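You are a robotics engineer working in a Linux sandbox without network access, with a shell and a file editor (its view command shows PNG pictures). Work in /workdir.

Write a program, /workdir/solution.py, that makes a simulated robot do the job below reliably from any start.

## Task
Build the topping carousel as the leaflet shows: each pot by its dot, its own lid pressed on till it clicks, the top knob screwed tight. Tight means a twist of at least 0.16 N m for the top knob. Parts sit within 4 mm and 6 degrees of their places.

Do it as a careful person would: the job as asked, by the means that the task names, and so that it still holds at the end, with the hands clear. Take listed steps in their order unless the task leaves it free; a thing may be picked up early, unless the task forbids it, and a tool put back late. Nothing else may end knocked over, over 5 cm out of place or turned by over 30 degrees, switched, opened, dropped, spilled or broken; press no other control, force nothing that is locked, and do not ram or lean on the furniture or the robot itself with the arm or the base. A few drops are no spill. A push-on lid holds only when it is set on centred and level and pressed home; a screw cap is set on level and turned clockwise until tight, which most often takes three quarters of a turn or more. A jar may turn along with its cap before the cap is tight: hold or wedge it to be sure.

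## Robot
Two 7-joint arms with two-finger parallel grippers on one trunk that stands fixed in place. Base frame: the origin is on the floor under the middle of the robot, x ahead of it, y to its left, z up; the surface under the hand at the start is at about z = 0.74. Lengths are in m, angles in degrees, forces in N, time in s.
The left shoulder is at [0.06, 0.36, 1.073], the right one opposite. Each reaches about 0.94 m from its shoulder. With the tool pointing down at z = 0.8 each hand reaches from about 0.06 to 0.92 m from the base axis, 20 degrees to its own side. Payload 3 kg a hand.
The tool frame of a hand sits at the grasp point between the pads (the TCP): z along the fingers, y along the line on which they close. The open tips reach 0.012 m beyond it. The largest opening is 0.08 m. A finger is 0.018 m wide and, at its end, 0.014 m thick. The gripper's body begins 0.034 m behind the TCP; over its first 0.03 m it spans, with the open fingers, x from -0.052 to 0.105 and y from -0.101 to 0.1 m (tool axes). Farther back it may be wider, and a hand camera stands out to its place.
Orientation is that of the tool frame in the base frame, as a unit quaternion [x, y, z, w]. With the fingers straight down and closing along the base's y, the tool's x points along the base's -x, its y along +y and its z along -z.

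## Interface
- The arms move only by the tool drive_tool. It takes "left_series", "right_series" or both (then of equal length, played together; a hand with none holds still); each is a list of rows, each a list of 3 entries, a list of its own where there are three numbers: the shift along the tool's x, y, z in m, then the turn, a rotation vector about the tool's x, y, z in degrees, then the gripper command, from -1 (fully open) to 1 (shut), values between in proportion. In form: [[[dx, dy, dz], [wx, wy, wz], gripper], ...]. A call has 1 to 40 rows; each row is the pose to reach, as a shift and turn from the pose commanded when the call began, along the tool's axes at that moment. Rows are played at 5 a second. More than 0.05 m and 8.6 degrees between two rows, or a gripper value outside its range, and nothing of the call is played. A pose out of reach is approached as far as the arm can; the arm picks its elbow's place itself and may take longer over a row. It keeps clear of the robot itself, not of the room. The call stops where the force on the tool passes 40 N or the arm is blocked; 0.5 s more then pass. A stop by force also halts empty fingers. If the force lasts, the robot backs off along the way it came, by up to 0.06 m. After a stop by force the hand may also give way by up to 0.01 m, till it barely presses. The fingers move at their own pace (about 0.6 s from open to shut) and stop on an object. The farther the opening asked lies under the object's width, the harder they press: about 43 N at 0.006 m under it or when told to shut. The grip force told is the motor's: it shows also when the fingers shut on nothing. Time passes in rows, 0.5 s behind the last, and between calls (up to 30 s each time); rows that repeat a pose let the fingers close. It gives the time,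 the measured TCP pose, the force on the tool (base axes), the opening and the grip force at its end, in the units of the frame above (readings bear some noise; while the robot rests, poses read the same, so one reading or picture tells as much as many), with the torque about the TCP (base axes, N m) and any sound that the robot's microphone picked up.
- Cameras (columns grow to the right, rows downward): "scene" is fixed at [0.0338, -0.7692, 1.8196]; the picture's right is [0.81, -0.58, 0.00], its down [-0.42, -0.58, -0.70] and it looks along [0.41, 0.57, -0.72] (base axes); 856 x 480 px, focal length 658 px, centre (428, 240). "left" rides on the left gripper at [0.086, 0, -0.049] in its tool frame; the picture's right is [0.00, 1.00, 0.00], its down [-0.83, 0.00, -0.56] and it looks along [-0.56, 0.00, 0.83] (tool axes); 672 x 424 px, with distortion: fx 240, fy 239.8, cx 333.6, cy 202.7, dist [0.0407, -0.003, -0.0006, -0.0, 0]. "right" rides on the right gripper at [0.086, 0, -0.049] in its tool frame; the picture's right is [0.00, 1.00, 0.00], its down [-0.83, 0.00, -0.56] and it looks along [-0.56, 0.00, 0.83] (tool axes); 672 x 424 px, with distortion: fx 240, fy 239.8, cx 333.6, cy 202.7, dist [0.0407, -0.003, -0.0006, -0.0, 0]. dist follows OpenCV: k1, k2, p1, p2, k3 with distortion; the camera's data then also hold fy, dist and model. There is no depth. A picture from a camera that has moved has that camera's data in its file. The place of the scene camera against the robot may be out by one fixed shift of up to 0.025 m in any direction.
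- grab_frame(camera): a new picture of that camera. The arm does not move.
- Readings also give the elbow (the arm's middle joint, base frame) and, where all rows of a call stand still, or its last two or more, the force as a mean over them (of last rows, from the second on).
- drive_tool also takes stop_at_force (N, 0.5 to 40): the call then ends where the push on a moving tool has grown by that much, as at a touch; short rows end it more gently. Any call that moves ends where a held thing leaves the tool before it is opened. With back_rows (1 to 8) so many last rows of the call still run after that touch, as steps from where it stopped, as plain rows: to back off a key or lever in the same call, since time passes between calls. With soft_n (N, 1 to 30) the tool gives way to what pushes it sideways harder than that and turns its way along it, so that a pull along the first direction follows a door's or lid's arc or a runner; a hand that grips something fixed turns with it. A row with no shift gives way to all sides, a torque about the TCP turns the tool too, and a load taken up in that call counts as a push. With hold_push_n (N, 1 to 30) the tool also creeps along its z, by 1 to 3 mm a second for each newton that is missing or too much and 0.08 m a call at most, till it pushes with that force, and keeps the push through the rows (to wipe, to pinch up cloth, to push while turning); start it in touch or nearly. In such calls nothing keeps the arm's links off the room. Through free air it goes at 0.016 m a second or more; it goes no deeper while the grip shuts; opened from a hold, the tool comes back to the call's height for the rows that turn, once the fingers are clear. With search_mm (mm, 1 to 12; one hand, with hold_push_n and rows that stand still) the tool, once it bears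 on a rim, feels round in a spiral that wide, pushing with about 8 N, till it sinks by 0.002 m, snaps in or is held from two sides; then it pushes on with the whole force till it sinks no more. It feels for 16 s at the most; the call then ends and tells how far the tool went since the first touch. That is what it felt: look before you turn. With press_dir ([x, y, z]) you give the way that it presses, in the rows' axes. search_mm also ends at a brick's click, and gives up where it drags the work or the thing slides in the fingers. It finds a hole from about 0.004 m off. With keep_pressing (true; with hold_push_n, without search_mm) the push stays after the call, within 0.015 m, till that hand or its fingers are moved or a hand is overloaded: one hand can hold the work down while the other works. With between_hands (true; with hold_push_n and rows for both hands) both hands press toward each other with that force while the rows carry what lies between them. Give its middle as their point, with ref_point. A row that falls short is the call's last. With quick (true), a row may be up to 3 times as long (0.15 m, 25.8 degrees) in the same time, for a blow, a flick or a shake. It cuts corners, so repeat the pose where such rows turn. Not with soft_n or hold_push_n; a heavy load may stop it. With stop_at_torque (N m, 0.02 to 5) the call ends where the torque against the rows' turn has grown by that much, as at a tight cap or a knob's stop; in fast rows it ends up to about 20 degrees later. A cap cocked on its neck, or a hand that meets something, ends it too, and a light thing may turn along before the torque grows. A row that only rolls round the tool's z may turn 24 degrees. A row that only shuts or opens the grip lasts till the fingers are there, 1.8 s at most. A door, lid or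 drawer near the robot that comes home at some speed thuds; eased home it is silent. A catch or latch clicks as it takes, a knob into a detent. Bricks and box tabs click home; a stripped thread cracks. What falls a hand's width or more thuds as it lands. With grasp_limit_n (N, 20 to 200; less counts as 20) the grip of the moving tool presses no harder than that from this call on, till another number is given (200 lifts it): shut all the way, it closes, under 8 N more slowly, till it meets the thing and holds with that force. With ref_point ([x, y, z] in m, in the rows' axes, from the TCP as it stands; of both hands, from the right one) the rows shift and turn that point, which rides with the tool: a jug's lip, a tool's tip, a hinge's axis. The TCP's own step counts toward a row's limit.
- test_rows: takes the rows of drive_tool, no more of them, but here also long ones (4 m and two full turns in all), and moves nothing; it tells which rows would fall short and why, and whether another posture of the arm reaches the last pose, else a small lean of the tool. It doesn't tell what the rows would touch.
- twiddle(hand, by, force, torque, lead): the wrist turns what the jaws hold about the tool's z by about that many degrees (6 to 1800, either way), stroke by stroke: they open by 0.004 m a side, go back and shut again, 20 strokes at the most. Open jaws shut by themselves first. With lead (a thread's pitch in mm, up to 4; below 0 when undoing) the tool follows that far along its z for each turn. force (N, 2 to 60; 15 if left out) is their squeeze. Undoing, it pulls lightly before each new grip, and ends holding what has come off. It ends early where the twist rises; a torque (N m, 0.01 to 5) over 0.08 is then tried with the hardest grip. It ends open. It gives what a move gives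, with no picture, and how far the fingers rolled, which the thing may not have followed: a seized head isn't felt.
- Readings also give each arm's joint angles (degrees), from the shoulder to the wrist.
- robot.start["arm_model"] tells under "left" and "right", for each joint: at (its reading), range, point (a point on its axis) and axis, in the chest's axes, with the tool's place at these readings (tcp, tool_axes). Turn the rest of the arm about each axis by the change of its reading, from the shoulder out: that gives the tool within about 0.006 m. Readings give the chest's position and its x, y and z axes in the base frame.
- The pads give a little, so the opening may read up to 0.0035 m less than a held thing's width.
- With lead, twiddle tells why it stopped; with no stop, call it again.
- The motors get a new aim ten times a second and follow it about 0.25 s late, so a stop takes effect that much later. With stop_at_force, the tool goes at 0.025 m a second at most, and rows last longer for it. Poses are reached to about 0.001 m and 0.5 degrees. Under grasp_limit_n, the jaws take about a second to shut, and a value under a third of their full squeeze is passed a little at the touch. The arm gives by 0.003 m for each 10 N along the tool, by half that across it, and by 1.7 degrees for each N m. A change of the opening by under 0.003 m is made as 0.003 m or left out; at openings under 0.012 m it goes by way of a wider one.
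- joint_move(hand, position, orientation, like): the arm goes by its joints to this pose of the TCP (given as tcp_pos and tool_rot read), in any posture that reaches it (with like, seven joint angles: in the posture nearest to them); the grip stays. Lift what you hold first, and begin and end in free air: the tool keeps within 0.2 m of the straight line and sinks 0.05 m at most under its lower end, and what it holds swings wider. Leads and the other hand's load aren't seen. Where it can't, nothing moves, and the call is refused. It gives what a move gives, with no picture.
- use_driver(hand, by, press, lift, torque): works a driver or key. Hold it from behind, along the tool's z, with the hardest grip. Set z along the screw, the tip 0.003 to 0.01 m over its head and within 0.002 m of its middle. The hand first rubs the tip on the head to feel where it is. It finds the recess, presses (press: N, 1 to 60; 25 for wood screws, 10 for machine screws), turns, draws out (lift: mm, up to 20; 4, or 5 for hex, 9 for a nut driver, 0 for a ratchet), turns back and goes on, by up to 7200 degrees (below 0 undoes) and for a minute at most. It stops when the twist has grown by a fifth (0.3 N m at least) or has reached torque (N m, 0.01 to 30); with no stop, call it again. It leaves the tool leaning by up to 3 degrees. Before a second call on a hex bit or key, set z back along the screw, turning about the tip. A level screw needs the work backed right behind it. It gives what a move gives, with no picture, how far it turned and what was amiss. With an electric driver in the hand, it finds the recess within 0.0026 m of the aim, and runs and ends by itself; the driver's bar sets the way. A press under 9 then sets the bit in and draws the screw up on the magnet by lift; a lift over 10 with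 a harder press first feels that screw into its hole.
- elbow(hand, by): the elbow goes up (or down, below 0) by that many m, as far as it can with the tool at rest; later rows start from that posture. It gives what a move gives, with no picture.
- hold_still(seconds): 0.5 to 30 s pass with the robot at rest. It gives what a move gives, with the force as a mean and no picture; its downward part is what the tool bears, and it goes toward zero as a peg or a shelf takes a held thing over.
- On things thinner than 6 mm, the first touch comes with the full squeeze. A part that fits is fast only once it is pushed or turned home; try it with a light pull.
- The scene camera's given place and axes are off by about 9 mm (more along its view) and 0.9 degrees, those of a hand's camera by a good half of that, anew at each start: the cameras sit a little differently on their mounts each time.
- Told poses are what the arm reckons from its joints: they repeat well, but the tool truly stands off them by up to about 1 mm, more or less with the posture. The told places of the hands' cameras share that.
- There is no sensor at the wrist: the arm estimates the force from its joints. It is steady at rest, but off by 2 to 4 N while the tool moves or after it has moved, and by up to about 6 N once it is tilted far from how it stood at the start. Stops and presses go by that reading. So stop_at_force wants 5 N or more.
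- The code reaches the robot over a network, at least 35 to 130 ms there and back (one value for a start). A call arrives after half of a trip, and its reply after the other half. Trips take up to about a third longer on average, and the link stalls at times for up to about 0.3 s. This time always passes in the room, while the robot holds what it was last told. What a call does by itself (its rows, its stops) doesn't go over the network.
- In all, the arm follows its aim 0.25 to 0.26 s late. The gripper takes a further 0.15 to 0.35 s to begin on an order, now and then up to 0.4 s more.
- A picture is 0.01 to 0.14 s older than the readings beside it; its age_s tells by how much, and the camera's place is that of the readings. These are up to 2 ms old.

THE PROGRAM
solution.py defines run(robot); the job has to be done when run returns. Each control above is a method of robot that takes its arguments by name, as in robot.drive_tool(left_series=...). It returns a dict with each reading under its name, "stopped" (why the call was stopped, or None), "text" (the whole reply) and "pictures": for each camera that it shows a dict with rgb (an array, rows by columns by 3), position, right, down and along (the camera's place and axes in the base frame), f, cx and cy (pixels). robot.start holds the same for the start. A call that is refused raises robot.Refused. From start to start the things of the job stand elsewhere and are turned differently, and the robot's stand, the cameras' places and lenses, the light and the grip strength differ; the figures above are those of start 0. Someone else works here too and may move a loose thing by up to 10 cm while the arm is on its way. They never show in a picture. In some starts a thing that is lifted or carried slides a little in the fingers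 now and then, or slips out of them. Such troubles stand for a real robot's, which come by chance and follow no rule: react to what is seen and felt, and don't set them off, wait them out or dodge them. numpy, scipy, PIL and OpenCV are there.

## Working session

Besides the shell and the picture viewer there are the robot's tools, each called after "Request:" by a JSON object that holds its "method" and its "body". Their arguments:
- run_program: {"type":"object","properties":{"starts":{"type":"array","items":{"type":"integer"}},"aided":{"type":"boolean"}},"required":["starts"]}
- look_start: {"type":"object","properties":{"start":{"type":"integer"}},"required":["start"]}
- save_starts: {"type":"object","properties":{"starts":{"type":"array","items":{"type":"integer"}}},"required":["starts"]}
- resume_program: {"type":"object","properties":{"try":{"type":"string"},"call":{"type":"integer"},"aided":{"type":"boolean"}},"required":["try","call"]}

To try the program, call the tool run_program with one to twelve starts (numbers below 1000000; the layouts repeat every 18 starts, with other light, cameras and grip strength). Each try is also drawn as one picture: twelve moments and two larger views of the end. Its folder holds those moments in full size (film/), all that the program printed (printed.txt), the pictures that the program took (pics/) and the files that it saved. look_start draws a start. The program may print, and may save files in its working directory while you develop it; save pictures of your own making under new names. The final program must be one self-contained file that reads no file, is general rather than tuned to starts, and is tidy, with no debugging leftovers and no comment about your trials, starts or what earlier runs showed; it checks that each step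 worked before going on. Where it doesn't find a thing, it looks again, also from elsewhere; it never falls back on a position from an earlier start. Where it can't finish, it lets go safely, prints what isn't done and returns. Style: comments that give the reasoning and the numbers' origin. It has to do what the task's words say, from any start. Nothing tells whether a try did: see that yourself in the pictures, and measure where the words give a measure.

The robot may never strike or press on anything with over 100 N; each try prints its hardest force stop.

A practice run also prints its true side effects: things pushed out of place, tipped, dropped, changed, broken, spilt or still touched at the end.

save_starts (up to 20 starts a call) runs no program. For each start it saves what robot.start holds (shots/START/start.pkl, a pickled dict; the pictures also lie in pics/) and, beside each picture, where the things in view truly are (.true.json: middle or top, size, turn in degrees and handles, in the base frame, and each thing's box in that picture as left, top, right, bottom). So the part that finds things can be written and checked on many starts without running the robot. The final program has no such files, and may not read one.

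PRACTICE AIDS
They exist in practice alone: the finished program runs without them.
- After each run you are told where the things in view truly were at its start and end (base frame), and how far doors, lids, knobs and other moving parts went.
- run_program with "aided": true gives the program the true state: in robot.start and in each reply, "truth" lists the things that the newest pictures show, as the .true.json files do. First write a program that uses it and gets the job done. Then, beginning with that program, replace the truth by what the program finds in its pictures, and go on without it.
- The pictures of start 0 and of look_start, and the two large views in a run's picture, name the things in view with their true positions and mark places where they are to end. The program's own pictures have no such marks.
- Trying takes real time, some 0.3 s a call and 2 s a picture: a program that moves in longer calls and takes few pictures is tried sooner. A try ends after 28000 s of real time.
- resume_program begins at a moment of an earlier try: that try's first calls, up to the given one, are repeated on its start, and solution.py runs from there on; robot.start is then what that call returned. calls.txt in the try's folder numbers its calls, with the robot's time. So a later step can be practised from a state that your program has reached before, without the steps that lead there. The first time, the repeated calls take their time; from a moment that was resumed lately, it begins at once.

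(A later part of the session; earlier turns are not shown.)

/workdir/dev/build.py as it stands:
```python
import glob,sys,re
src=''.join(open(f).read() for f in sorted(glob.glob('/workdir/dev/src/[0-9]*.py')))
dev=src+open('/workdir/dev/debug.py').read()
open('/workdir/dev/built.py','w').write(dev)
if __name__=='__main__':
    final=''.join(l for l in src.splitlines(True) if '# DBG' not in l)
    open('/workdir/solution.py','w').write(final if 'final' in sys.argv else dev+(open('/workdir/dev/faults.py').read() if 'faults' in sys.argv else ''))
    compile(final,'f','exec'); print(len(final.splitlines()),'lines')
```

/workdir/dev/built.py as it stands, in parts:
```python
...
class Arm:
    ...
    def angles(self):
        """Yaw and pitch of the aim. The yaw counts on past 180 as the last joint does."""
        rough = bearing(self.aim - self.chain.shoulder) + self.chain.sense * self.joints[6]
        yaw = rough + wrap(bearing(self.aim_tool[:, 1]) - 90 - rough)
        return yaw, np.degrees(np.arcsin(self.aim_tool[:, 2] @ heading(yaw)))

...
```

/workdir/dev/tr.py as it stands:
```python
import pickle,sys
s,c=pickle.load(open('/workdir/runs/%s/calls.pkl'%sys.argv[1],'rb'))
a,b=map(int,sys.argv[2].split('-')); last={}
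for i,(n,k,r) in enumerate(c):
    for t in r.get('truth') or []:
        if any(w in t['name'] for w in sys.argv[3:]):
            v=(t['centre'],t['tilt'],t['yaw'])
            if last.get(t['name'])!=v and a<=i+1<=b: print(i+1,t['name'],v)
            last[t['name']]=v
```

Request:
{"method": "run_program", "body": {"starts": [47,49], "aided": true}}

```text
start 47: the program crashed; ended at 480 s after 217 calls; force stops 0; side effects: ca lid orange is still touched; picture: runs/035_start47/film.png
truly, at the start (base frame, m): marble foot middle [0.661, 0.179, 0.829], turned 125.0 degrees; bearing ring middle [0.55, 0.691, 0.746], turned -165.0 degrees; turntable middle [0.606, 0.458, 0.764], turned -90.0 degrees; salsa pot middle [0.603, -0.094, 0.765], turned -90.0 degrees; sour cream pot middle [0.71, -0.021, 0.765], turned 115.0 degrees; guacamole pot middle [0.393, 0.013, 0.761], turned 4.0 degrees; cheese dip pot middle [0.685, -0.094, 0.765], turned -90.0 degrees; pickled onion pot middle [0.603, -0.012, 0.765], turned -90.0 degrees; sweet corn pot middle [0.521, -0.094, 0.765], turned -90.0 degrees; spacer column middle [0.736, 0.721, 0.77], turned 151.0 degrees; bottle tier middle [0.773, 0.44, 0.759], turned -90.0 degrees; red sauce bottle middle [0.772, -0.252, 0.789], turned -176.0 degrees; green sauce bottle middle [0.913, -0.091, 0.785], turned -47.0 degrees; red lid middle [0.51, -0.356, 0.747], turned -81.0 degrees; white lid middle [0.603, -0.176, 0.751], turned -90.0 degrees; green lid middle [0.693, -0.261, 0.751], turned 59.0 degrees
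truly, at the end (base frame, m): marble foot middle [0.661, 0.179, 0.829], turned 125.0 degrees; turntable middle [0.661, 0.179, 0.796], turned -93.0 degrees; salsa pot middle [0.658, 0.093, 0.802], turned -92.0 degrees; sour cream pot middle [0.735, 0.133, 0.802], turned 111.0 degrees; guacamole pot middle [0.739, 0.219, 0.802], turned 2.0 degrees; cheese dip pot middle [0.666, 0.266, 0.802], turned -65.0 degrees; pickled onion pot middle [0.589, 0.226, 0.802], turned -93.0 degrees; sweet corn pot middle [0.585, 0.139, 0.802], turned -35.0 degrees; spacer column middle [0.736, 0.721, 0.77], turned 151.0 degrees; bottle tier middle [0.773, 0.44, 0.759], turned -90.0 degrees; red sauce bottle middle [0.772, -0.252, 0.789], turned -176.0 degrees; green sauce bottle middle [0.913, -0.091, 0.785], turned -47.0 degrees; red lid middle [0.51, -0.356, 0.747], turned -81.0 degrees; white lid middle [0.603, -0.176, 0.751], turned -90.0 degrees; green lid middle [0.693, -0.261, 0.751], turned 59.0 degrees; orange lid middle [0.532, 0.18, 0.747], turned -110.0 degrees
yellow lid: something has been moved
Traceback (most recent call last):
  File "solution.py", line 2008, in run
    return _run(_Recorder(robot))
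  File "solution.py", line 1972, in run
    job.build()
    ~~~~~~~~~^^
  File "solution.py", line 2060, in _build_tuck
    _build(self)
    ~~~~~~^^^^^^
  File "solution.py", line 1962, in build
    step(thing)
    ~~~~^^^^^^^
  File "solution.py", line 2055, in _advance_tuck
    _advance(self, thing)
    ~~~~~~~~^^^^^^^^^^^^^
  File "solution.py", line 1707, in advance
    if self.table.overhung(thing) and self.drag_out(thing):
                                      ~~~~~~~~~~~~~^^^^^^^
  File "solution.py", line 1685, in drag_out
    arm.bear_down(8, arm.aim + DRAG * way, step=0.005, via=[[*arm.aim, *arm.angles()]] * 4)
    ~~~~~~~~~~~~~^^^^^^^^^^^^^^^^^^^^^^^^^^^^^^^^^^^^^^^^^^^^^^^^^^^^^^^^^^^^^^^^^^^^^^^^^^
  File "solution.py", line 916, in bear_down
    self.move(place, hold_push_n=force, press_dir=(-UP @ self.aim_tool).tolist(), **options)
    ~~~~~~~~~^^^^^^^^^^^^^^^^^^^^^^^^^^^^^^^^^^^^^^^^^^^^^^^^^^^^^^^^^^^^^^^^^^^^^^^^^^^^^^^
  File "solution.py", line 850, in move
    count = int(max(np.linalg.norm((b - a)[:3]) / step, np.linalg.norm((b - a)[3:]) / 7)) + 1
                                    ~~^~~
TypeError: unsupported operand type(s) for -: 'list' and 'list'

start 49: the program crashed; ended at 412 s after 177 calls; force stops 0; side effects: ca lid yellow is still touched; picture: runs/035_start49/film.png
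truly, at the start (base frame, m): marble foot middle [0.657, 0.184, 0.829], turned -70.0 degrees; bearing ring middle [0.816, 0.598, 0.75], turned -90.0 degrees; turntable middle [0.656, 0.458, 0.764], turned -90.0 degrees; salsa pot middle [0.653, -0.094, 0.765], turned -90.0 degrees; sour cream pot middle [0.746, 0.004, 0.765], turned -117.0 degrees; guacamole pot middle [0.382, 0.069, 0.761], turned -45.0 degrees; cheese dip pot middle [0.735, -0.094, 0.765], turned -90.0 degrees; pickled onion pot middle [0.653, -0.012, 0.765], turned -90.0 degrees; sweet corn pot middle [0.571, -0.094, 0.765], turned -90.0 degrees; spacer column middle [0.413, 0.531, 0.77], turned -12.0 degrees; bottle tier middle [0.823, 0.44, 0.759], turned -90.0 degrees; red sauce bottle middle [0.572, -0.027, 0.789], turned -161.0 degrees; green sauce bottle middle [0.811, -0.07, 0.789], turned 123.0 degrees; red lid middle [0.438, -0.359, 0.747], turned 178.0 degrees; white lid middle [0.653, -0.176, 0.751], turned -90.0 degrees; green lid middle [0.809, -0.248, 0.751], turned -90.0 degrees
truly, at the end (base frame, m): marble foot middle [0.657, 0.184, 0.829], turned -70.0 degrees; turntable middle [0.657, 0.184, 0.796], turned -91.0 degrees; salsa pot middle [0.655, 0.097, 0.802], turned -90.0 degrees; sour cream pot middle [0.731, 0.14, 0.802], turned -117.0 degrees; guacamole pot middle [0.734, 0.226, 0.802], turned -44.0 degrees; cheese dip pot middle [0.659, 0.27, 0.802], turned 151.0 degrees; pickled onion pot middle [0.582, 0.23, 0.802], turned -170.0 degrees; sweet corn pot middle [0.58, 0.142, 0.802], turned -21.0 degrees; spacer column middle [0.413, 0.531, 0.77], turned -12.0 degrees; bottle tier middle [0.823, 0.44, 0.759], turned -90.0 degrees; red sauce bottle middle [0.572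, -0.027, 0.789], turned -161.0 degrees; green sauce bottle middle [0.811, -0.07, 0.789], turned 123.0 degrees; red lid middle [0.438, -0.359, 0.747], turned 178.0 degrees; white lid middle [0.653, -0.176, 0.751], turned -90.0 degrees; green lid middle [0.809, -0.248, 0.751], turned -90.0 degrees; orange lid middle [0.571, -0.176, 0.751], turned -90.0 degrees
Traceback (most recent call last):
  File "solution.py", line 2008, in run
    return _run(_Recorder(robot))
  File "solution.py", line 1972, in run
    job.build()
    ~~~~~~~~~^^
  File "solution.py", line 2060, in _build_tuck
    _build(self)
    ~~~~~~^^^^^^
  File "solution.py", line 1962, in build
    step(thing)
    ~~~~^^^^^^^
  File "solution.py", line 2055, in _advance_tuck
    _advance(self, thing)
    ~~~~~~~~^^^^^^^^^^^^^
  File "solution.py", line 1707, in advance
    if self.table.overhung(thing) and self.drag_out(thing):
                                      ~~~~~~~~~~~~~^^^^^^^
  File "solution.py", line 1685, in drag_out
    arm.bear_down(8, arm.aim + DRAG * way, step=0.005, via=[[*arm.aim, *arm.angles()]] * 4)
    ~~~~~~~~~~~~~^^^^^^^^^^^^^^^^^^^^^^^^^^^^^^^^^^^^^^^^^^^^^^^^^^^^^^^^^^^^^^^^^^^^^^^^^^
  File "solution.py", line 916, in bear_down
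    self.move(place, hold_push_n=force, press_dir=(-UP @ self.aim_tool).tolist(), **options)
    ~~~~~~~~~^^^^^^^^^^^^^^^^^^^^^^^^^^^^^^^^^^^^^^^^^^^^^^^^^^^^^^^^^^^^^^^^^^^^^^^^^^^^^^^
  File "solution.py", line 850, in move
    count = int(max(np.linalg.norm((b - a)[:3]) / step, np.linalg.norm((b - a)[3:]) / 7)) + 1
                                    ~~^~~
TypeError: unsupported operand type(s) for -: 'list' and 'list'
```

```bash
cd /workdir; cat > /tmp/e1.py <<'EOF'
import sys; sys.path.insert(0,'/workdir/dev'); from sub import sub
sub(6, """via=[[*arm.aim, *arm.angles()]] * 4)""", """via=[arm.pose()] * 4)""")
sub(6, """start, goal = np.array([*arm.aim, *arm.angles()]), np.array""", """start, goal = arm.pose(), np.array""")
sub(4, """        start = np.array([*self.aim, *self.angles()])
        goal = start.copy()
""", """        start, goal = self.pose(), self.pose()
""")
sub(4, """    def order(self, control""", """    def pose(self):
        return np.array([*self.aim, *self.angles()])

    def order(self, control""")
EOF
python3 /tmp/e1.py; python3 dev/build.py faults
```

```text
1954 lines
```

Request:
{"method": "run_program", "body": {"starts": [47,49], "aided": true}}

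```text
start 47: the program ran to its end; ended at 996 s after 386 calls; force stops 0; side effects: none; picture: runs/036_start47/film.png
truly, at the start (base frame, m): marble foot middle [0.661, 0.179, 0.829], turned 125.0 degrees; bearing ring middle [0.55, 0.691, 0.746], turned -165.0 degrees; turntable middle [0.606, 0.458, 0.764], turned -90.0 degrees; salsa pot middle [0.603, -0.094, 0.765], turned -90.0 degrees; sour cream pot middle [0.71, -0.021, 0.765], turned 115.0 degrees; guacamole pot middle [0.393, 0.013, 0.761], turned 4.0 degrees; cheese dip pot middle [0.685, -0.094, 0.765], turned -90.0 degrees; pickled onion pot middle [0.603, -0.012, 0.765], turned -90.0 degrees; sweet corn pot middle [0.521, -0.094, 0.765], turned -90.0 degrees; spacer column middle [0.736, 0.721, 0.77], turned 151.0 degrees; bottle tier middle [0.773, 0.44, 0.759], turned -90.0 degrees; red sauce bottle middle [0.772, -0.252, 0.789], turned -176.0 degrees; green sauce bottle middle [0.913, -0.091, 0.785], turned -47.0 degrees; red lid middle [0.51, -0.356, 0.747], turned -81.0 degrees; white lid middle [0.603, -0.176, 0.751], turned -90.0 degrees; green lid middle [0.693, -0.261, 0.751], turned 59.0 degrees
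truly, at the end (base frame, m): marble foot middle [0.661, 0.179, 0.829], turned 125.0 degrees; turntable middle [0.661, 0.179, 0.796], turned -92.0 degrees; salsa pot middle [0.659, 0.092, 0.802], turned -91.0 degrees; sour cream pot middle [0.735, 0.134, 0.802], turned 113.0 degrees; guacamole pot middle [0.739, 0.22, 0.802], turned 3.0 degrees; cheese dip pot middle [0.665, 0.266, 0.802], turned -62.0 degrees; pickled onion pot middle [0.589, 0.225, 0.802], turned -93.0 degrees; sweet corn pot middle [0.585, 0.138, 0.802], turned -32.0 degrees; spacer column middle [0.736, 0.721, 0.77], turned 151.0 degrees; bottle tier middle [0.773, 0.44, 0.759], turned -90.0 degrees; red sauce bottle middle [0.772, -0.252, 0.789], turned -176.0 degrees; green sauce bottle middle [0.913, -0.091, 0.785], turned -47.0 degrees; red lid middle [0.51, -0.356, 0.747], turned -81.0 degrees; white lid middle [0.603, -0.176, 0.751], turned -90.0 degrees; green lid middle [0.693, -0.261, 0.751], turned 59.0 degrees; orange lid middle [0.473, 0.184, 0.747], turned -88.0 degrees
yellow lid: the robot refused: it found no way there; nothing moved
Not done: orange lid, green lid, white lid, red lid, spacer, tier, knob, green bottle, red bottle

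start 49: the program ran to its end; ended at 1114 s after 415 calls; force stops 1, the hardest at 40 N; side effects: none; picture: runs/036_start49/film.png
truly, at the start (base frame, m): marble foot middle [0.657, 0.184, 0.829], turned -70.0 degrees; bearing ring middle [0.816, 0.598, 0.75], turned -90.0 degrees; turntable middle [0.656, 0.458, 0.764], turned -90.0 degrees; salsa pot middle [0.653, -0.094, 0.765], turned -90.0 degrees; sour cream pot middle [0.746, 0.004, 0.765], turned -117.0 degrees; guacamole pot middle [0.382, 0.069, 0.761], turned -45.0 degrees; cheese dip pot middle [0.735, -0.094, 0.765], turned -90.0 degrees; pickled onion pot middle [0.653, -0.012, 0.765], turned -90.0 degrees; sweet corn pot middle [0.571, -0.094, 0.765], turned -90.0 degrees; spacer column middle [0.413, 0.531, 0.77], turned -12.0 degrees; bottle tier middle [0.823, 0.44, 0.759], turned -90.0 degrees; red sauce bottle middle [0.572, -0.027, 0.789], turned -161.0 degrees; green sauce bottle middle [0.811, -0.07, 0.789], turned 123.0 degrees; red lid middle [0.438, -0.359, 0.747], turned 178.0 degrees; white lid middle [0.653, -0.176, 0.751], turned -90.0 degrees; green lid middle [0.809, -0.248, 0.751], turned -90.0 degrees
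truly, at the end (base frame, m): marble foot middle [0.657, 0.184, 0.829], turned -70.0 degrees; turntable middle [0.657, 0.184, 0.796], turned -93.0 degrees; salsa pot middle [0.653, 0.098, 0.802], turned -93.0 degrees; sour cream pot middle [0.73, 0.138, 0.802], turned -120.0 degrees; guacamole pot middle [0.735, 0.225, 0.802], turned -47.0 degrees; cheese dip pot middle [0.661, 0.271, 0.802], turned 148.0 degrees; spacer column middle [0.413, 0.531, 0.77], turned -12.0 degrees; bottle tier middle [0.823, 0.44, 0.759], turned -90.0 degrees; red sauce bottle middle [0.572, -0.027, 0.789], turned -161.0 degrees; green sauce bottle middle [0.811, -0.07, 0.789], turned 123.0 degrees; red lid middle [0.438, -0.359, 0.747], turned 178.0 degrees; white lid middle [0.653, -0.176, 0.751], turned -90.0 degrees; green lid middle [0.809, -0.248, 0.751], turned -90.0 degrees; orange lid middle [0.527, 0.177, 0.747], turned -100.0 degrees; purple lid middle [0.584, 0.232, 0.82], turned -130.0 degrees; yellow lid middle [0.58, 0.144, 0.82], turned -100.0 degrees
Not done: orange lid, green lid, white lid, red lid, spacer, tier, knob, green bottle, red bottle
```

```bash
cd /workdir; awk '/TUCKED/{f=1} f' runs/036_start47/notes.txt | grep -v "trial\|route" | cut -c1-230 | head -150
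```

```text
161  343.5 TUCKED yellow lid
161  343.5 ===== yellow lid find
161  343.5 find yellow lid
162  349.2     mv r goal [ 0.33 -0.55  1.15] -20/0 err [-0.7 -0.9 -1.7] F [-0.2  0.5 -0.4] w 0 j [ 103   50 -149  144   24   83  -39]  
163  355.1 straighten right [-34.3, -42.2, -0.7, 145.2, -0.4, 76.9, -14.8]
164  358.8     mv l goal [0.4277 0.1704 1.0074] 7/-10 err [ 0.6 -1.2  0.2] F [-0.8  0.   1.3] w 0.08 j [-22 -20  46 142  21  63  17]  
166  363.2     mv l goal [0.4824 0.2146 1.0117] -83/-15 err [ 0.2 -1.1  0.7] F [-2.  -0.1  1. ] w 0.08 j [-15 -11  38 137  -7  60 -57]  
168  367.6     mv l goal [0.5241 0.1807 1.0117] -173/-15 err [ 0.8 -1.   0.2] F [-1.8  0.4  0.2] w 0.08 j [  -4  -10   26  143   -5   33 -147]  
169  367.6 confirm turntable [0.6604 0.1778 0.776 ] [-0.8  0.5  0. ] yaw 89.6 tilt 0.0 e 0.65 c 0.95
169  367.6 dots 11.4 0 11.4
169  367.6 found yellow lid [0.5239 0.1761 0.7393] 8.828e-17 0.5721
169  367.6 fallen yellow lid [0.5238 0.1761 0.7389] [0. 0. 1.] tilt 0 m 0.264
169  367.6 ===== yellow lid _advance_tuck
169  367.6 drag yellow lid left [-1.  0.  0.] 0 20 3.112
170  380.1     mv l goal [0.505  0.1764 0.8335] -28/14 err [0.2 0.1 0.3] F [-0.5  0.3  1.3] w 0 j [ 15  15   6 149   0   2  -6]  
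171  382.2     mv l goal [0.5029 0.1759 0.7854] 0/20 err [-0.  -1.   0.9] F [-2.  -0.1  0.9] w 0 j [ 47  26 -18 149  13 -11  19]  
172  385.6     mv l goal [0.5029 0.1759 0.7654] -0/20 err [ 0.5 -0.8  0.5] F [-1.7  0.2  2.4] w 0 j [ 44  30 -15 147  12 -14  20] stop_at_f=6 
173  389.5     mv l goal [0.443  0.1758 0.7654] -0/20 err [  2.5  -0.4 -10.9] F [ 5.4 -0.2  6. ] w 0 j [ 47  30 -13 155  15 -22  22] hold_push=8 
174  390.9     mv l goal [0.4455 0.1754 0.8295] -0/21 err [-1.8 -0.7 -3.5] F [-1.7  0.2 -0.9] w 0 j [ 71  16 -34 159  27  -9  12]  
174  390.9 ===== yellow lid find
174  390.9 find yellow lid
175  392.2     mv l goal [0.4437 0.1747 0.8623] -0/20 err [ 0.8  0.2 -0.1] F [-1.4  0.3 -0.9] w 0 j [102  14 -64 160  32  -1   9]  
176  394.9     mv l goal [0.4654 0.1681 1.0074] 8/-10 err [ 1.8 -0.   0.3] F [-0.4  0.4 -0.3] w 0.08 j [ 130   22 -110  134   28   67   11]  
178  399.4     mv l goal [0.5189 0.2138 1.0117] -82/-15 err [ 1.3  0.2 -0.3] F [-1.8 -0.6  0.1] w 0.08 j [ 131    8 -110  130   -6   60  -58]  
180  403.9     mv l goal [0.5616 0.1811 1.0117] -172/-15 err [ 1.   0.1 -0.6] F [-1.6 -0.2  0.3] w 0.08 j [ 140    7 -119  136   -2   35 -148]  
181  403.9 confirm turntable [0.6606 0.1779 0.776 ] [0.2 0.1 0. ] yaw 89.7 tilt 0.0 e 0.66 c 0.96
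181  403.9 dots 13.9 0 13.9
181  403.9 found yellow lid [0.4863 0.0902 0.739 ] 1.868e-16 0.6409
181  403.9 fallen yellow lid [0.4864 0.0901 0.7387] [0. 0. 1.] tilt 0 m 0.321
181  403.9 ===== yellow lid _advance_tuck
181  403.9 grip yellow lid (0.49, 'left', 30.0, 0.0, 0.0, 30.0)
182  412.2     mv l goal [0.3671 0.4238 1.1334] -27/-2 err [ 1.5 -0.4  0.9] F [-0.2 -2.1 -0.2] w 0.08 j [ 121   56 -145  146   26   86  -67]  
183  414.2     mv l goal [0.33 0.47 1.15] 0/0 err [ 1.2 -0.4  1.1] F [ 0.3 -0.5  0.3] w 0.08 j [ 113   60 -149  148   26   89  -51]  
183  414.2 TROUBLE yellow lid the robot refused: it found no way there; nothing moved
184  415.4     mv l goal [0.3302 0.4699 1.1502] -0/-0 err [ 1.  -0.3  0.9] F [ 0.2 -0.6  0.4] w 0.08 j [ 113   60 -149  148   26   89  -51]  
185  416.3     mv l goal [0.3303 0.4699 1.1503] -0/-0 err [ 0.9 -0.3  0.8] F [ 0.4 -0.4  0.4] w 0.08 j [ 113   60 -149  148   26   89  -51]  
185  416.3 ===== yellow lid _advance_tuck
185  416.3 grip yellow lid (0.79, 'right', 30.0, 0.0, 0.0, 30.0)
186  418.6     mv l goal [0.33 0.47 1.15] 0/0 err [ 1.2 -0.4  1.1] F [ 0.2 -0.7  0.3] w 0.08 j [ 113   60 -149  148   26   89  -51]  
187  425.2 straighten left [-22.5, -50.1, 0.2, 149.6, 0.3, 80.4, -22.4]
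188  431.3     mv r goal [0.4864 0.0901 0.831 ] 30/0 err [ 0.3  0.2 -0.5] F [ 1.2  1.3 -0.2] w 0.0701 j [ 12  39  37 110 -34  42  38]  
189  431.3 confirm yellow lid [0.4868 0.0915 0.7386] [ 0.4  1.5 -1.4] yaw 0.0 tilt 0.0 e 0.71 c 0.88
189  431.3 face yellow lid eye 0.85 match 0.08
190  434.3     mv r goal [0.4868 0.0915 0.777 ] 30/-0 err [-0.2 -0.1  0.1] F [ 0.4 -0.2  0.3] w 0.0701 j [ 15  45  32 108 -38  38  40] stop_at_f=7 
191  434.3 confirm yellow lid [0.4867 0.0914 0.7394] [-0.2 -0.1 -0.6] yaw 0.0 tilt 0.0 e 0.68 c 0.88
192  436.2     mv r goal [0.4867 0.0914 0.756 ] 30/-0 err [0.2 0.1 0.5] F [0.  0.4 1.2] w 0.0701 j [ 16  48  30 107 -39  37  41] stop_at_f=7 
193  437.9     mv r goal [0.4867 0.0914 0.7561] 30/-0 err [0.4 0.1 0.1] F [ 1.2 -0.3 -0.2] w 0.0542 j [ 16  48  30 106 -39  37  41]  
194  441.1     mv r goal [0.585  0.1352 0.8747] 30/0 err [-0.4 -0.2 -0.9] F [-0.8  0.8  0. ] w 0.0542 j [ 17  50  35  82 -31  58  30]  
195  441.1 in hand yellow lid [ 2.3 -1.3  0.1] lean 0.0 e 0.45
195  441.1 confirm turntable [0.6607 0.1782 0.776 ] [ 0.1  0.3 -0. ] yaw 89.7 tilt 0.0 e 0.53 c 0.82
195  441.1 dots 0 0 0
195  441.1 confirm yellow pot [0.5848 0.1353 0.78  ] [ 0.1 -0.  -0.5] yaw 59.6 tilt 0.0 e 0.65 c 0.92
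196  443.2     mv r goal [0.5825 0.1355 0.8472] 30/0 err [-0.2 -0.4 -0.4] F [ 0.2 -0.4  0.8] w 0.0542 j [ 18  52  34  83 -32  55  30] stop_at_f=7 
197  447.2     mv r goal [0.5824 0.1354 0.8245] 30/0 err [0.7 0.9 4. ] F [1.  0.  1.6] w 0.0542 j [ 19  54  33  82 -33  54  30] stop_at_f=6 stopped in row 16 (right hand): touch
198  451.5     mv r goal [0.5824 0.1354 0.8125] 30/0 err [ 1.   1.2 13.5] F [-0.4  0.2  3.7] w 0.0542 j [ 19  54  32  82 -33  54  30] stop_at_f=22 heard: snap|stopped in row 17 (right hand): touch
199  453.0     mv r goal [0.5824 0.1354 0.826 ] 30/0 err [-0.4  0.2 -0.8] F [1.4 1.3 0.4] w 0.0702 j [ 19  54  32  82 -33  54  30]  
200  454.4     mv r goal [0.5824 0.1354 0.9009] 30/0 err [-0.4 -0.3 -1.4] F [-0.7  1.1 -0.4] w 0.0702 j [ 18  47  35  83 -29  60  28]  
201  454.4 confirm turntable [0.6605 0.1787 0.776 ] [-0.2  0.5 -0. ] yaw 89.4 tilt 0.0 e 0.62 c 0.92
201  454.4 dots 3.1 0 3.1
201  454.4 confirm yellow lid [0.5853 0.1364 0.8117] [ 1.   0.3 -0.6] yaw 0.1 tilt 0.6 e 0.71 c 0.88
201  454.4 SEATED yellow lid [ 1.   0.3 -0.6] tilt 0.6 turn 0.0
201  454.4 ===== purple lid _advance_tuck
201  454.4 grip purple lid (1.24, 'right', -40.0, 0.0, 0.0, -40.0)
202  458.8     mv r goal [ 0.6846 -0.1767  0.835 ] -40/0 err [ 0.7  0.1 -0.2] F [0.2 0.1 0.5] w 0.0702 j [ -2  38  20 103 -18  42  67]  
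203  458.8 confirm purple lid [ 0.6853 -0.176   0.7429] [ 0.7  0.7 -1.1] yaw 0.0 tilt 0.0 e 0.71 c 0.88
203  458.8 face purple lid eye 0.85 match 0.02
204  461.8     mv r goal [ 0.6853 -0.176   0.781 ] -40/-0 err [ 0.8  0.6 -1.1] F [0.  1.1 1.2] w 0.0702 j [  0  44  17 101 -20  37  68] stop_at_f=7 
205  461.8 confirm purple lid [ 0.6855 -0.1758  0.7434] [ 0.2  0.2 -0.6] yaw 0.0 tilt 0.0 e 0.69 c 0.88
206  463.7     mv r goal [ 0.6855 -0.1758  0.76  ] -40/-0 err [ 0.2  0.1 -0.6] F [0.1 0.4 1. ] w 0.0702 j [  1  47  16 100 -20  36  69] stop_at_f=7 
207  465.4     mv r goal [ 0.6856 -0.1758  0.7599] -40/-0 err [ 0.   0.1 -0.7] F [0.  0.3 1.1] w 0.0546 j [  1  47  16 100 -20  36  69]  
208  472.5     mv r goal [0.5863 0.2233 0.8737] -40/0 err [ 0.4  0.1 -0.8] F [ 0.6  1.1 -0.6] w 0.0546 j [ 38  61  19  54 -18  67  94]  
209  472.5 in hand purple lid [ 0.4  0.  -0.7] lean -0.0 e 0.47
209  472.5 confirm turntable [0.6612 0.1795 0.776 ] [0.7 0.8 0. ] yaw 89.5 tilt 0.0 e 0.53 c 0.81
209  472.5 dots 1 0 1
209  472.5 confirm purple pot [0.588  0.224  0.7801] [ 1.   0.1 -0.4] yaw -0.7 tilt 0.0 e 0.67 c 0.82
210  474.6     mv r goal [0.5877 0.2243 0.847 ] -40/-0 err [ 0.2 -0.1 -0.8] F [0.9 0.6 0.1] w 0.0546 j [ 38  64  18  53 -18  65  94] stop_at_f=7 
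211  478.4     mv r goal [0.5877 0.2243 0.8243] -40/-0 err [0.4 0.8 3.2] F [-0.5  1.   5.4] w 0.0544 j [ 39  66  18  52 -18  64  94] stop_at_f=6 
212  482.4     mv r goal [0.5881 0.2251 0.8123] -40/-0 err [ 0.   0.6 13.4] F [0.6 0.7 2.4] w 0.0546 j [ 39  66  17  53 -18  63  94] stop_at_f=19.6 heard: snap|stopped in row 16 (right hand): touch
213  483.7     mv r goal [0.5881 0.2251 0.8257] -40/-0 err [-0.3 -0.4 -1.3] F [ 1.2  0.7 -0.1] w 0.0706 j [ 39  66  17  52 -18  64  94]  
214  485.0     mv r goal [0.5881 0.225  0.9005] -40/0 err [-0.3 -0.5 -0.9] F [0.1 0.4 0.7] w 0.0706 j [ 39  60  18  53 -16  70  94]  
215  485.0 confirm turntable [0.6611 0.1795 0.776 ] [-0.1 -0.  -0. ] yaw 88.0 tilt 0.0 e 0.61 c 0.89
215  485.0 dots 3.8 0 3.8
215  485.0 confirm purple lid [0.5889 0.2251 0.8115] [-0.2 -0.8 -0.9] yaw -1.6 tilt 0.8 e 0.59 c 0.88
215  485.0 SEATED purple lid [-0.2 -0.8 -0.9] tilt 0.8 turn 0.0
215  485.0 ===== orange lid _advance_tuck
215  485.0 grip orange lid (1.33, 'right', 40.0, 20.0, 0.0, 20.0)
216  490.0     mv r goal [ 0.5211 -0.1771  0.8374] 40/20 err [ 0.1 -0.4  0.1] F [-0.4 -0.1 -1. ] w 0.0706 j [-16  20  27 146 -40  -2   9]  
217  490.0 confirm orange lid [ 0.52   -0.1767  0.7433] [-1.1  0.4 -0.7] yaw 0.0 tilt 0.0 e 0.76 c 0.86
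217  490.0 face orange lid eye 0.73 match 0.14
218  493.2     mv r goal [ 0.52   -0.1767  0.781 ] 40/20 err [-0.8 -0.6 -0.5] F [ 0.3  0.6 -1.2] w 0.0706 j [  7  28   4 143 -40 -12  12] stop_at_f=7 
219  493.2 confirm orange lid [ 0.5196 -0.1766  0.7439] [-0.4  0.  -0.1] yaw 0.0 tilt 0.0 e 0.67 c 0.88
220  494.9     mv r goal [ 0.5196 -0.1766  0.7624] 40/20 err [-0.5  0.   0. ] F [0.3 0.6 0.6] w 0.0706 j [ 11  32   1 142 -39 -14  11] stop_at_f=7 
221  496.6     mv r goal [ 0.5196 -0.1766  0.7624] 40/20 err [-0.5  0.   0.1] F [0.1 0.7 0.6] w 0.0546 j [ 11  32   1 142 -39 -14  11]  
222  502.1     mv r goal [0.4861 0.1795 0.7725] 20/20 err [-1.  -0.3 -0.9] F [ 0.3  0.4 -2.3] w 0.0546 j [ 62  46 -10 105 -15  14  50]  
223  505.3     mv r goal [0.4861 0.1795 0.7565] 20/20 err [-0.9 -0.2  1.3] F [ 0.1 -0.6  0.4] w 0.0546 j [ 62  48 -11 104 -15  13  50] stop_at_f=6 stopped in row 11 (right hand): touch
224  506.6     mv r goal [0.4861 0.1795 0.7578] 20/20 err [-0.9 -0.2 -0. ] F [ 0.2 -0.5  0.1] w 0.0706 j [ 62  48 -11 104 -15  13  50]  
225  508.0     mv r goal [0.486  0.1795 0.8328] 20/20 err [-1.1 -0.5  0.5] F [ 1.1  0.6 -1.5] w 0.0706 j [ 62  38 -10 108 -15  19  48]  
226  508.0 confirm orange lid [0.487  0.1795 0.7382] [ 1.5  0.1 -1.8] yaw -19.6 tilt 0.0 e 0.70 c 0.88
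227  510.9     mv r goal [0.4261 0.1795 0.8   ] 0/20 err [-0.8 -0.2 -0.4] F [-0.4 -0.5 -1. ] w 0 j [ 76  40 -20 111 -14  22  75]  
228  513.5     mv r goal [0.4261 0.1795 0.7575] -0/20 err [-0.6 -0.2  0.2] F [-0.8 -0.9 -0.2] w 0 j [ 76  46 -19 108 -14  19  76]  
229  518.6     mv r goal [0.4921 0.1795 0.7575] -0/20 err [-0.3  0.1  0. ] F [ 0.5  0.3 -0.9] w 0 j [ 68  50 -16 100 -12  22  69] stop_at_f=10 
230  519.8     mv r goal [0.4621 0.1795 0.7575] -0/20 err [-0.2 -0.3 -0.2] F [ 1.  -0.3 -2.1] w 0 j [ 71  48 -18 104 -13  20  72]  
231  521.3     mv r goal [0.4621 0.1795 0.8575] -0/20 err [-0.7  0.2 -0.2] F [ 0.2  0.7 -0.1] w 0 j [ 72  35 -18 108 -14  29  69]  
231  521.3 TUCKED orange lid
231  521.3 ===== orange lid find
231  521.3 find orange lid
232  526.9     mv r goal [ 0.33 -0.55  1.15] -20/0 err [0.8 0.6 1.6] F [1.1 0.6 0.8] w 0 j [ 32 -66 -43 141 -39  96  26]  
233  529.5 straighten right [-34.4, -42.2, -0.6, 145.1, -0.3, 76.9, -14.8]
234  532.8     mv l goal [0.4284 0.1728 1.0074] 7/-10 err [-0.2 -0.3  0.8] F [-0.5 -1.   1.9] w 0.08 j [-13 -17  37 142  17  62  20]  
236  537.2     mv l goal [0.4829 0.2173 1.0117] -83/-15 err [ 0.1 -0.5  0.8] F [-1.9 -0.6  1. ] w 0.08 j [ -7 -10  30 137  -9  59 -56]  
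238  541.6     mv l goal [0.5249 0.1836 1.0117] -173/-15 err [0.2 0.4 0.2] F [-1.4 -1.   0.7] w 0.08 j [   5  -10   17  143   -8   33 -145]  
239  541.6 confirm turntable [0.6607 0.1784 0.776 ] [-0.5 -1.1  0. ] yaw 87.8 tilt 0.0 e 0.63 c 0.93
239  541.6 dots 10.5 0 10.5
239  541.6 found orange lid [0.5323 0.18   0.7402] 1.349e-16 0.464
239  541.6 fallen orange lid [0.5323 0.1799 0.7403] [0. 0. 1.] tilt 0 m 0.220
239  541.6 ===== orange lid _advance_tuck
239  541.6 drag orange lid left [-1.  0.  0.] 0 20 4.739
240  554.3     mv l goal [0.5127 0.1805 0.8541] -28/14 err [ 0.2 -0.3  0.6] F [-1.  -0.1  0.5] w 0 j [ 14  11   7 149   4   5 -10]  
241  556.5     mv l goal [0.5114 0.1801 0.7856] 0/20 err [ 0.7 -0.   0.5] F [-2.7 -1.   0.4] w 0 j [ 46  27 -20 148   8 -11  22]  
242  560.0     mv l goal [0.5114 0.1801 0.7656] -0/20 err [ 0.8 -0.1  4.2] F [-1.  -1.4  0.5] w 0 j [ 44  30 -17 147   7 -13  23] stop_at_f=6 stopped in row 14 (left hand): touch
243  564.0     mv l goal [0.4514 0.1801 0.7698] -0/20 err [  3.3   0.3 -15.3] F [9.6 3.  7.7] w 0 j [ 48  30 -16 154  11 -21  25] hold_push=8 
244  565.3     mv l goal [0.4547 0.1804 0.8295] 0/21 err [-2.5 -0.4 -2.5] F [-1.5  0.4 -0.6] w 0 j [ 68  16 -34 159  20  -9  16]  
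244  565.3 ===== orange lid find
244  565.3 find orange lid
245  566.7     mv l goal [0.4522 0.18   0.8631] 0/21 err [ 0.6 -0.3 -0.6] F [-1.5 -0.5 -0.5] w 0 j [ 97  13 -62 160  25  -2  12]  
246  569.4     mv l goal [0.474  0.1712 1.0074] 9/-10 err [ 1.2  0.9 -0.1] F [-0.8 -0.1 -0.8] w 0.0797 j [ 130   19 -111  134   25   65   13]  
248  573.9     mv l goal [0.5269 0.2176 1.0117] -81/-15 err [ 1.1  0.5 -0.5] F [-1.9 -1.6  0.1] w 0.0797 j [ 130    5 -110  129   -9   61  -56]  
250  578.3     mv l goal [0.57   0.1854 1.0117] -171/-15 err [ 1.3  0.7 -0.4] F [-2.   0.8 -0.9] w 0.0797 j [ 139    5 -119  135   -5   34 -147]  
251  578.3 confirm turntable [0.6607 0.1785 0.776 ] [0.  0.1 0. ] yaw 87.9 tilt 0.0 e 0.67 c 0.96
251  578.3 dots 12.9 0 12.9
251  578.3 found orange lid [0.5322 0.1792 0.7394] 1.798e-16 0.3858
251  578.3 fallen orange lid [0.5322 0.1792 0.7394] [0. 0. 1.] tilt 0 m 0.199
251  578.3 ===== orange lid _advance_tuck
251  578.3 drag orange lid left [-1.  0.  0.] 0 20 4.743
252  587.0     mv l goal [0.3684 0.4245 1.1334] -27/-2 err [ 1.4  0.9 -0.1] F [-0.5 -2.  -0.8] w 0.0797 j [ 121   55 -145  146   26   85  -67]  
253  589.0     mv l goal [0.33 0.47 1.15] 0/0 err [1.4 0.7 0.5] F [-0.1 -1.7 -0.9] w 0.0797 j [ 113   60 -149  147   26   89  -51]  
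254  595.6 straighten left [-22.5, -49.8, 0.3, 149.4, 0.2, 80.5, -22.5]
255  602.0     mv l goal [0.5113 0.1793 0.7854] 0/20 err [ 0.2  0.6 -0.1] F [-0.9  0.4  0.3] w 0 j [ -8  27  22 136 -96  13 103]  
256  605.1     mv l goal [0.5113 0.1793 0.7654] 0/20 err [ 0.  -0.1  4.2] F [-1.8  0.   0.6] w 0 j [  -8   30   21  134 -100   14  107] stop_at_f=6 stopped in row 13 (left hand): touch
257  609.1     mv l goal [0.4513 0.1793 0.7696] 0/20 err [  2.9  -0.6 -14.8] F [ 7.4 -0.5  8.4] w 0 j [ -18   31   34  141 -114   22  120] hold_push=8 
258  610.4     mv l goal [0.4542 0.1787 0.8298] 0/20 err [-2.   0.9 -2.5] F [-2.1 -0.6 -1.5] w 0 j [-26  16  41 148 -94  15 104]  
258  610.4 ===== orange lid find
258  610.4 find orange lid
259  615.8     mv l goal [0.33 0.47 1.15] 0/0 err [ 1.7  1.4 -0.6] F [ 0.3 -0.9  0.1] w 0 j [-13 -50  -7 149  -5  80 -17]  
260  619.3     mv l goal [0.4739 0.1705 1.0074] 9/-10 err [-0.3  0.3 -0.3] F [ 0.4 -0.9  1.1] w 0.08 j [ -1  -7  23 135  10  61  26]  
262  623.9     mv l goal [0.5268 0.2168 1.0117] -81/-15 err [ 0.1  0.6 -0.6] F [-1.8 -0.8 -0.1] w 0.08 j [  0  -2  20 129 -14  61 -53]  
264  628.4     mv l goal [0.5699 0.1846 1.0117] -171/-15 err [ 0.3  0.2 -0.2] F [-3.1 -0.3 -0.4] w 0.08 j [   4   -2   17  135  -11   35 -142]  
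265  628.4 confirm turntable [0.6607 0.1783 0.776 ] [-0.  -0.2  0. ] yaw 87.9 tilt 0.0 e 0.66 c 0.95
265  628.4 dots 12.7 0 12.7
265  628.4 found orange lid [0.5311 0.1764 0.7393] 1.173e-16 0.4223
```

```bash
cd /workdir; cat dev/src/20_shapes.py; python3 dev/tr.py 036_start47 160-182 "yellow lid"
```

```text
# ---------------------------------------------------------------------------- the parts

# The turntable's dots, counter-clockwise from its own x axis, as the leaflet draws them.
DOTS = ("orange", "purple", "yellow", "red", "white", "green")
ORDER = ("ring", "turntable",
         *(f"{colour} {kind}" for kind in ("pot", "lid")
           for colour in ("yellow", "purple", "orange", "green", "white", "red")),
         "spacer", "tier", "knob", "green bottle", "red bottle")
FLAT = ("turntable", "tier")                   # the two wide parts, whose yaw matters
WELL_CIRCLE, DOT_CIRCLE = 0.087, 0.047
TIER_WELL = 0.054        # from the tier's bore to either bottle well


def circle(radius, z, x=0.0, y=0.0, start=0.0, sweep=360.0):
    """Points and tangents along a level circle or arc."""
    count = max(4, int(np.clip(radius / 0.0008, 16, 90) * sweep / 360))
    angle = np.radians(start + (np.arange(count) + 0.5) * sweep / count)
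    cos, sin = np.cos(angle), np.sin(angle)
    return np.c_[x + radius * cos, y + radius * sin, z + 0 * cos, -sin, cos, 0 * cos]


def hidden(points, eye, cylinders):
    """Which points are hidden from the eye by upright cylinders (x, y, r, low, high)."""
    x, y, radius, low, high = cylinders.T
    ray = eye - points
    rise = np.where(abs(ray[:, 2:]) < 1e-6, 1e-6, ray[:, 2:])
    ends = (low - points[:, 2:]) / rise, (high - 2e-4 - points[:, 2:]) / rise
    first, last = np.maximum(np.minimum(*ends), 0), np.minimum(np.maximum(*ends), 1)
    dx, dy = x - points[:, :1], y - points[:, 1:2]
    nearest = (dx * ray[:, :1] + dy * ray[:, 1:2]) / ((ray[:, :2] ** 2).sum(1)[:, None] + 1e-12)
    nearest = np.minimum(np.maximum(nearest, first), last)
    miss = np.hypot(dx - nearest * ray[:, :1], dy - nearest * ray[:, 1:2])
    return ((first < last) & (miss < radius - 2e-4)).any(1)


class Shape:
    """A part's form, with the origin in the middle of its underside.

    profile: (radius, height) of its turned body; edges: its sharp edges;
    core: (radius, height) of level discs that show its colour;
    grip: where along its axis it is held, and the opening read then;
    fallen: the same for when it has fallen over.
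    """

    def __init__(self, profile, edges, core, grip=None, fallen=None, plates=()):
        self.profile, self.edges, self.core = np.array(profile), np.vstack(edges), core
        self.grip, self.fallen = grip, fallen or grip
        self.walls = np.array([(*a, *b) for a, b in itertools.pairwise(profile)
                               if b[1] - a[1] > 0.003])
        steps = [(0, 0, r0 + (r1 - r0) * (i + (r1 < r0)) / n,
                  z0 + (z1 - z0) * i / n, z0 + (z1 - z0) * (i + 1) / n)
                 for r0, z0, r1, z1 in self.walls
                 for n in [1 if r0 == r1 else 4] for i in range(n)]
        self.cylinders = np.array(steps + list(plates))
        self.pieces = [np.vstack([circle(radius, z, x, y)[:, :3] for z in (low, high)])
                       for x, y, radius, low, high in self.cylinders]
        self.height = self.profile[-1, 1]
        self.radius = max(np.hypot(*piece[:, :2].T).max() for piece in self.pieces)
        underside = [circle(radius, 0)[:, :3] for radius in np.arange(0.01, profile[0][0], 0.02)]
        self.skin = np.vstack(self.pieces + underside)[::2]

    def outline(self, eye):
        """Points and tangents of the edges and silhouettes that show from this eye."""
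        parts = [self.edges]
        distance, azimuth = np.hypot(*eye[:2]), np.arctan2(eye[1], eye[0])
        for r0, z0, r1, z1 in self.walls:
            slope = (r1 - r0) / (z1 - z0)
            cosine = (r0 + slope * (eye[2] - z0)) / max(distance, 1e-6)
            if abs(cosine) < 0.95:
                along = np.linspace(0.15, 0.85, int(np.clip((z1 - z0) / 0.003, 3, 16)))
                radius, z = r0 + (r1 - r0) * along, z0 + (z1 - z0) * along
                for angle in azimuth + np.arccos(cosine) * np.array([-1, 1]):
                    cos, sin = np.cos(angle), np.sin(angle)
                    parts.append(np.c_[radius * cos, radius * sin, z,
                                       np.tile([slope * cos, slope * sin, 1], (len(z), 1))])
        parts = np.vstack(parts)
        return parts[~hidden(parts[:, :3], eye, self.cylinders)]


def around(radius, size, z):
    return [circle(size, z, *(radius * heading(60 * i))[:2]) for i in range(6)]


BORE = 0.0053
TIER_SIDES = np.array([(x, y, 0.014, 1, 0, 0) for x in np.linspace(-0.05, 0.05, 16)
                       for y in (-0.027, 0.027)])
SHAPES = {
    "foot": Shape([(0.0943, 0), (0.0943, 0.024), (0.005, 0.024), (0.005, 0.166),
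                   (0.004, 0.166), (0.004, 0.179)],
                  [circle(0.0943, 0.024)], [(0.085, 0.024)]),
    "ring": Shape([(0.027, 0), (0.027, 0.012)],
                  [circle(0.027, 0), circle(0.027, 0.012), circle(BORE, 0.012)],
                  [(0.023, 0.012)], grip=(0.0148, 0.0517), fallen=(0.006, 0.0525)),
    "turntable": Shape([(0.12, 0), (0.12, 0.014), (0.017, 0.014), (0.017, 0.04)],
                       [circle(0.12, 0.014), circle(0.017, 0.04), circle(BORE, 0.04),
                        *around(WELL_CIRCLE, 0.0245, 0.014), *around(DOT_CIRCLE, 0.0083, 0.014)],
                       [(0.11, 0.014)], grip=(0.0295, 0.0338)),
    "pot": Shape([(0.0228, 0), (0.0263, 0.0323), (0.0244, 0.0323), (0.0244, 0.043)],
                 [circle(0.0228, 0), circle(0.0263, 0.0323), circle(0.0244, 0.043),
                  circle(0.0218, 0.043)],
                 [(0.019, 0.012), (0.021, 0.04)], grip=(0.034, 0.0502), fallen=(0.03, 0.0502)),
    "lid": Shape([(0.028, 0), (0.028, 0.015)],
                 [circle(0.028, 0), circle(0.024, 0), circle(0.028, 0.015)],
                 [(0.024, 0.015)], grip=(0.016, 0.054), fallen=(0.0075, 0.055)),
    "spacer": Shape([(0.013, 0), (0.013, 0.06)],
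                    [circle(0.013, 0), circle(0.013, 0.06), circle(BORE, 0.06)],
                    [(0.01, 0.01), (0.01, 0.03), (0.01, 0.055)], grip=(0.045, 0.025)),
    "tier": Shape([(0.013, 0.014), (0.013, 0.03)],
                  [circle(0.013, 0.03), circle(BORE, 0.03), TIER_SIDES,
                   circle(0.019, 0.014, TIER_WELL), circle(0.019, 0.014, -TIER_WELL),
                   circle(0.027, 0.014, 0.053, 0, -90, 180), circle(0.027, 0.014, -0.053, 0, 90, 180)],
                  [(0.024, 0.014)], grip=(0.0285, 0.025),
                  plates=[(x, 0, 0.027, 0, 0.014) for x in np.linspace(-0.053, 0.053, 7)]),
    "knob": Shape([(0.0157, 0), (0.0157, 0.023), (0.0087, 0.0284)],
                  [circle(0.0157, 0), circle(0.004, 0), circle(0.0157, 0.023), circle(0.0087, 0.0284)],
                  [(0.012, 0.01), (0.012, 0.023)], grip=(0.016, 0.0313)),
    "bottle": Shape([(0.018, 0), (0.018, 0.054), (0.0088, 0.069), (0.0088, 0.076),
                     (0.0098, 0.076), (0.0098, 0.09)],
                    [circle(0.018, 0), circle(0.018, 0.018), circle(0.018, 0.042),
                     circle(0.0098, 0.09)],
                    [(0.012, 0.008), (0.012, 0.055), (0.007, 0.082)],
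                    grip=(0.082, 0.0204), fallen=(0.045, 0.0355)),
}
SPINDLE_TIP = TABLE_Z + SHAPES["foot"].height
# Height above the table of each part that goes on the spindle: the parts below it, added up.
STACK = {"ring": 0.024, "turntable": 0.036, "spacer": 0.076, "tier": 0.136, "knob": 0.166}


def dip(pitch):
    """How much lower a leaning fingertip (0.018 wide, 0.012 long) reaches than an upright one."""
    lean = np.radians(abs(pitch))
    return 0.009 * np.sin(lean) - 0.012 * (1 - np.cos(lean))


class Thing:
    """One part and what is known of its whereabouts."""

    def __init__(self, kind, colour):
        self.kind, self.colour, self.shape = kind, colour, SHAPES[kind]
        self.name = f"{colour} {kind}" if kind in ("pot", "lid", "bottle") else kind
        self.pos, self.rot = None, np.eye(3)
        self.done = self.doubted = False

    def put(self, pos, rot):
        """The same thing in another pose."""
        other = copy.copy(self)
        other.pos, other.rot = pos, rot
        return other

    def turn_over(self):
        self.pos, self.rot = self.to_base(self.shape.height * UP), self.rot * [1, -1, -1]

    @property
    def yaw(self):
        return bearing(self.rot[:, 0])

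    @property
    def tilt(self):
        return np.degrees(np.arccos(np.clip(self.rot[2, 2], -1, 1)))

    @property
    def plumb(self):
        """Whether its axis is taken to be exactly upright, either way up."""
        return abs(self.rot[2, 2]) > 1 - 1e-8

    @property
    def top(self):
        return self.to_base(self.shape.skin)[:, 2].max()

    @property
    def bottom(self):
        return self.to_base(self.shape.skin)[:, 2].min()

    @property
    def width(self):
        return (self.shape.grip if self.tilt < 35 else self.shape.fallen)[1]

    def grip_point(self, yaw, pitch, shallow):
        """Where the TCP goes. A shallow grip (up to 1) draws the hand back, to reach farther or
        to stay over a tray's rim, but leaves 0.005 m of the thing between the fingertips."""
        point = self.to_base([0, 0, (self.shape.grip if self.tilt < 35 else self.shape.fallen)[0]])
        if self.tilt < 35:
            point[2] += dip(pitch)
        else:
            point[2] = max(point[2], self.bottom + 0.016 + dip(pitch))
        leeway = np.clip(self.top + dip(pitch) - point[2] + 0.007, 0, 0.008 if self.tilt < 35 else 0.004)
        return point - shallow * leeway * tool_rotation(yaw, pitch)[..., 2]

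    def to_base(self, points):
        return self.pos + np.asarray(points) @ self.rot.T

    def to_own(self, points):
        return (points - self.pos) @ self.rot

    def outline(self, view, others=()):
        """Edge points and tangents that this view should show, in the base frame."""
        own = self.shape.outline(self.to_own(view.eye))
        points, tangents = self.to_base(own[:, :3]), own[:, 3:] @ self.rot.T
        keep = view.sees(points) & self.in_the_open(points, view, others)
        return points[keep], tangents[keep]

    def in_plain_view(self, view, others):
        whole = self.shape.outline(self.to_own(view.eye))
        return len(self.outline(view, others)[0]) > 0.7 * len(whole)

    def in_the_open(self, points, view, others):
        shown = np.ones(len(points), bool)
        for other in others:
            if other.name != self.name and apart(other.pos, self.pos) < other.shape.radius + 0.15:
                shown &= ~hidden(other.to_own(points), other.to_own(view.eye), other.shape.cylinders)
        return shown
```

```bash
cd /workdir; grep -n "force stop\|40 N\|blocked\|passes\|TROUBLE" runs/036_start49/notes.txt | cut -c1-300 | head; grep -n "drag" runs/036_start49/notes.txt | cut -c1-200
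```

```text
784:288  728.0     mv l goal [0.4504 0.1863 0.769 ] 0/20 err [ 15.5  -0.1 -14.9] F [-1.8  1.5  2.2] w 0.0099 j [ -16   31   30  140 -114   19  120] hold_push=8 stopped in row 16 (left hand): the force on the tool passed its limit at 40 N (the readings are from after the stop); the commanded pose is 
500:175  404.4 drag yellow lid left [-1.  0.  0.] 0 20 3.482
540:187  438.4 drag yellow lid left [-1.  0.  0.] -10 20 3.405
581:201  483.4 drag yellow lid left [-1.  0.  0.] -10 20 3.519
736:270  664.7 drag orange lid left [-1.  0.  0.] -10 20 4.96
776:282  698.0 drag orange lid left [-1.  0.  0.] 0 20 4.895
819:296  743.3 drag orange lid left [-1.  0.  0.] -10 20 4.884
859:308  776.3 drag orange lid left [-1.  0.  0.] -10 20 4.812
902:322  822.0 drag orange lid left [-1.  0.  0.] -10 20 4.794
943:334  854.8 drag orange lid left [-1.  0.  0.] -10 20 4.803
986:348  901.0 drag orange lid left [-1.  0.  0.] -10 20 4.825
1026:360  934.0 drag orange lid left [-1.  0.  0.] 0 20 4.8
1070:374  984.8 drag orange lid left [-0.9659 -0.2588  0.    ] -10 20 3.269
1110:386 1017.5 drag orange lid left [-1.  0.  0.] -10 20 3.385
1154:400 1062.2 drag orange lid left [-1.  0.  0.] 0 20 3.411
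```

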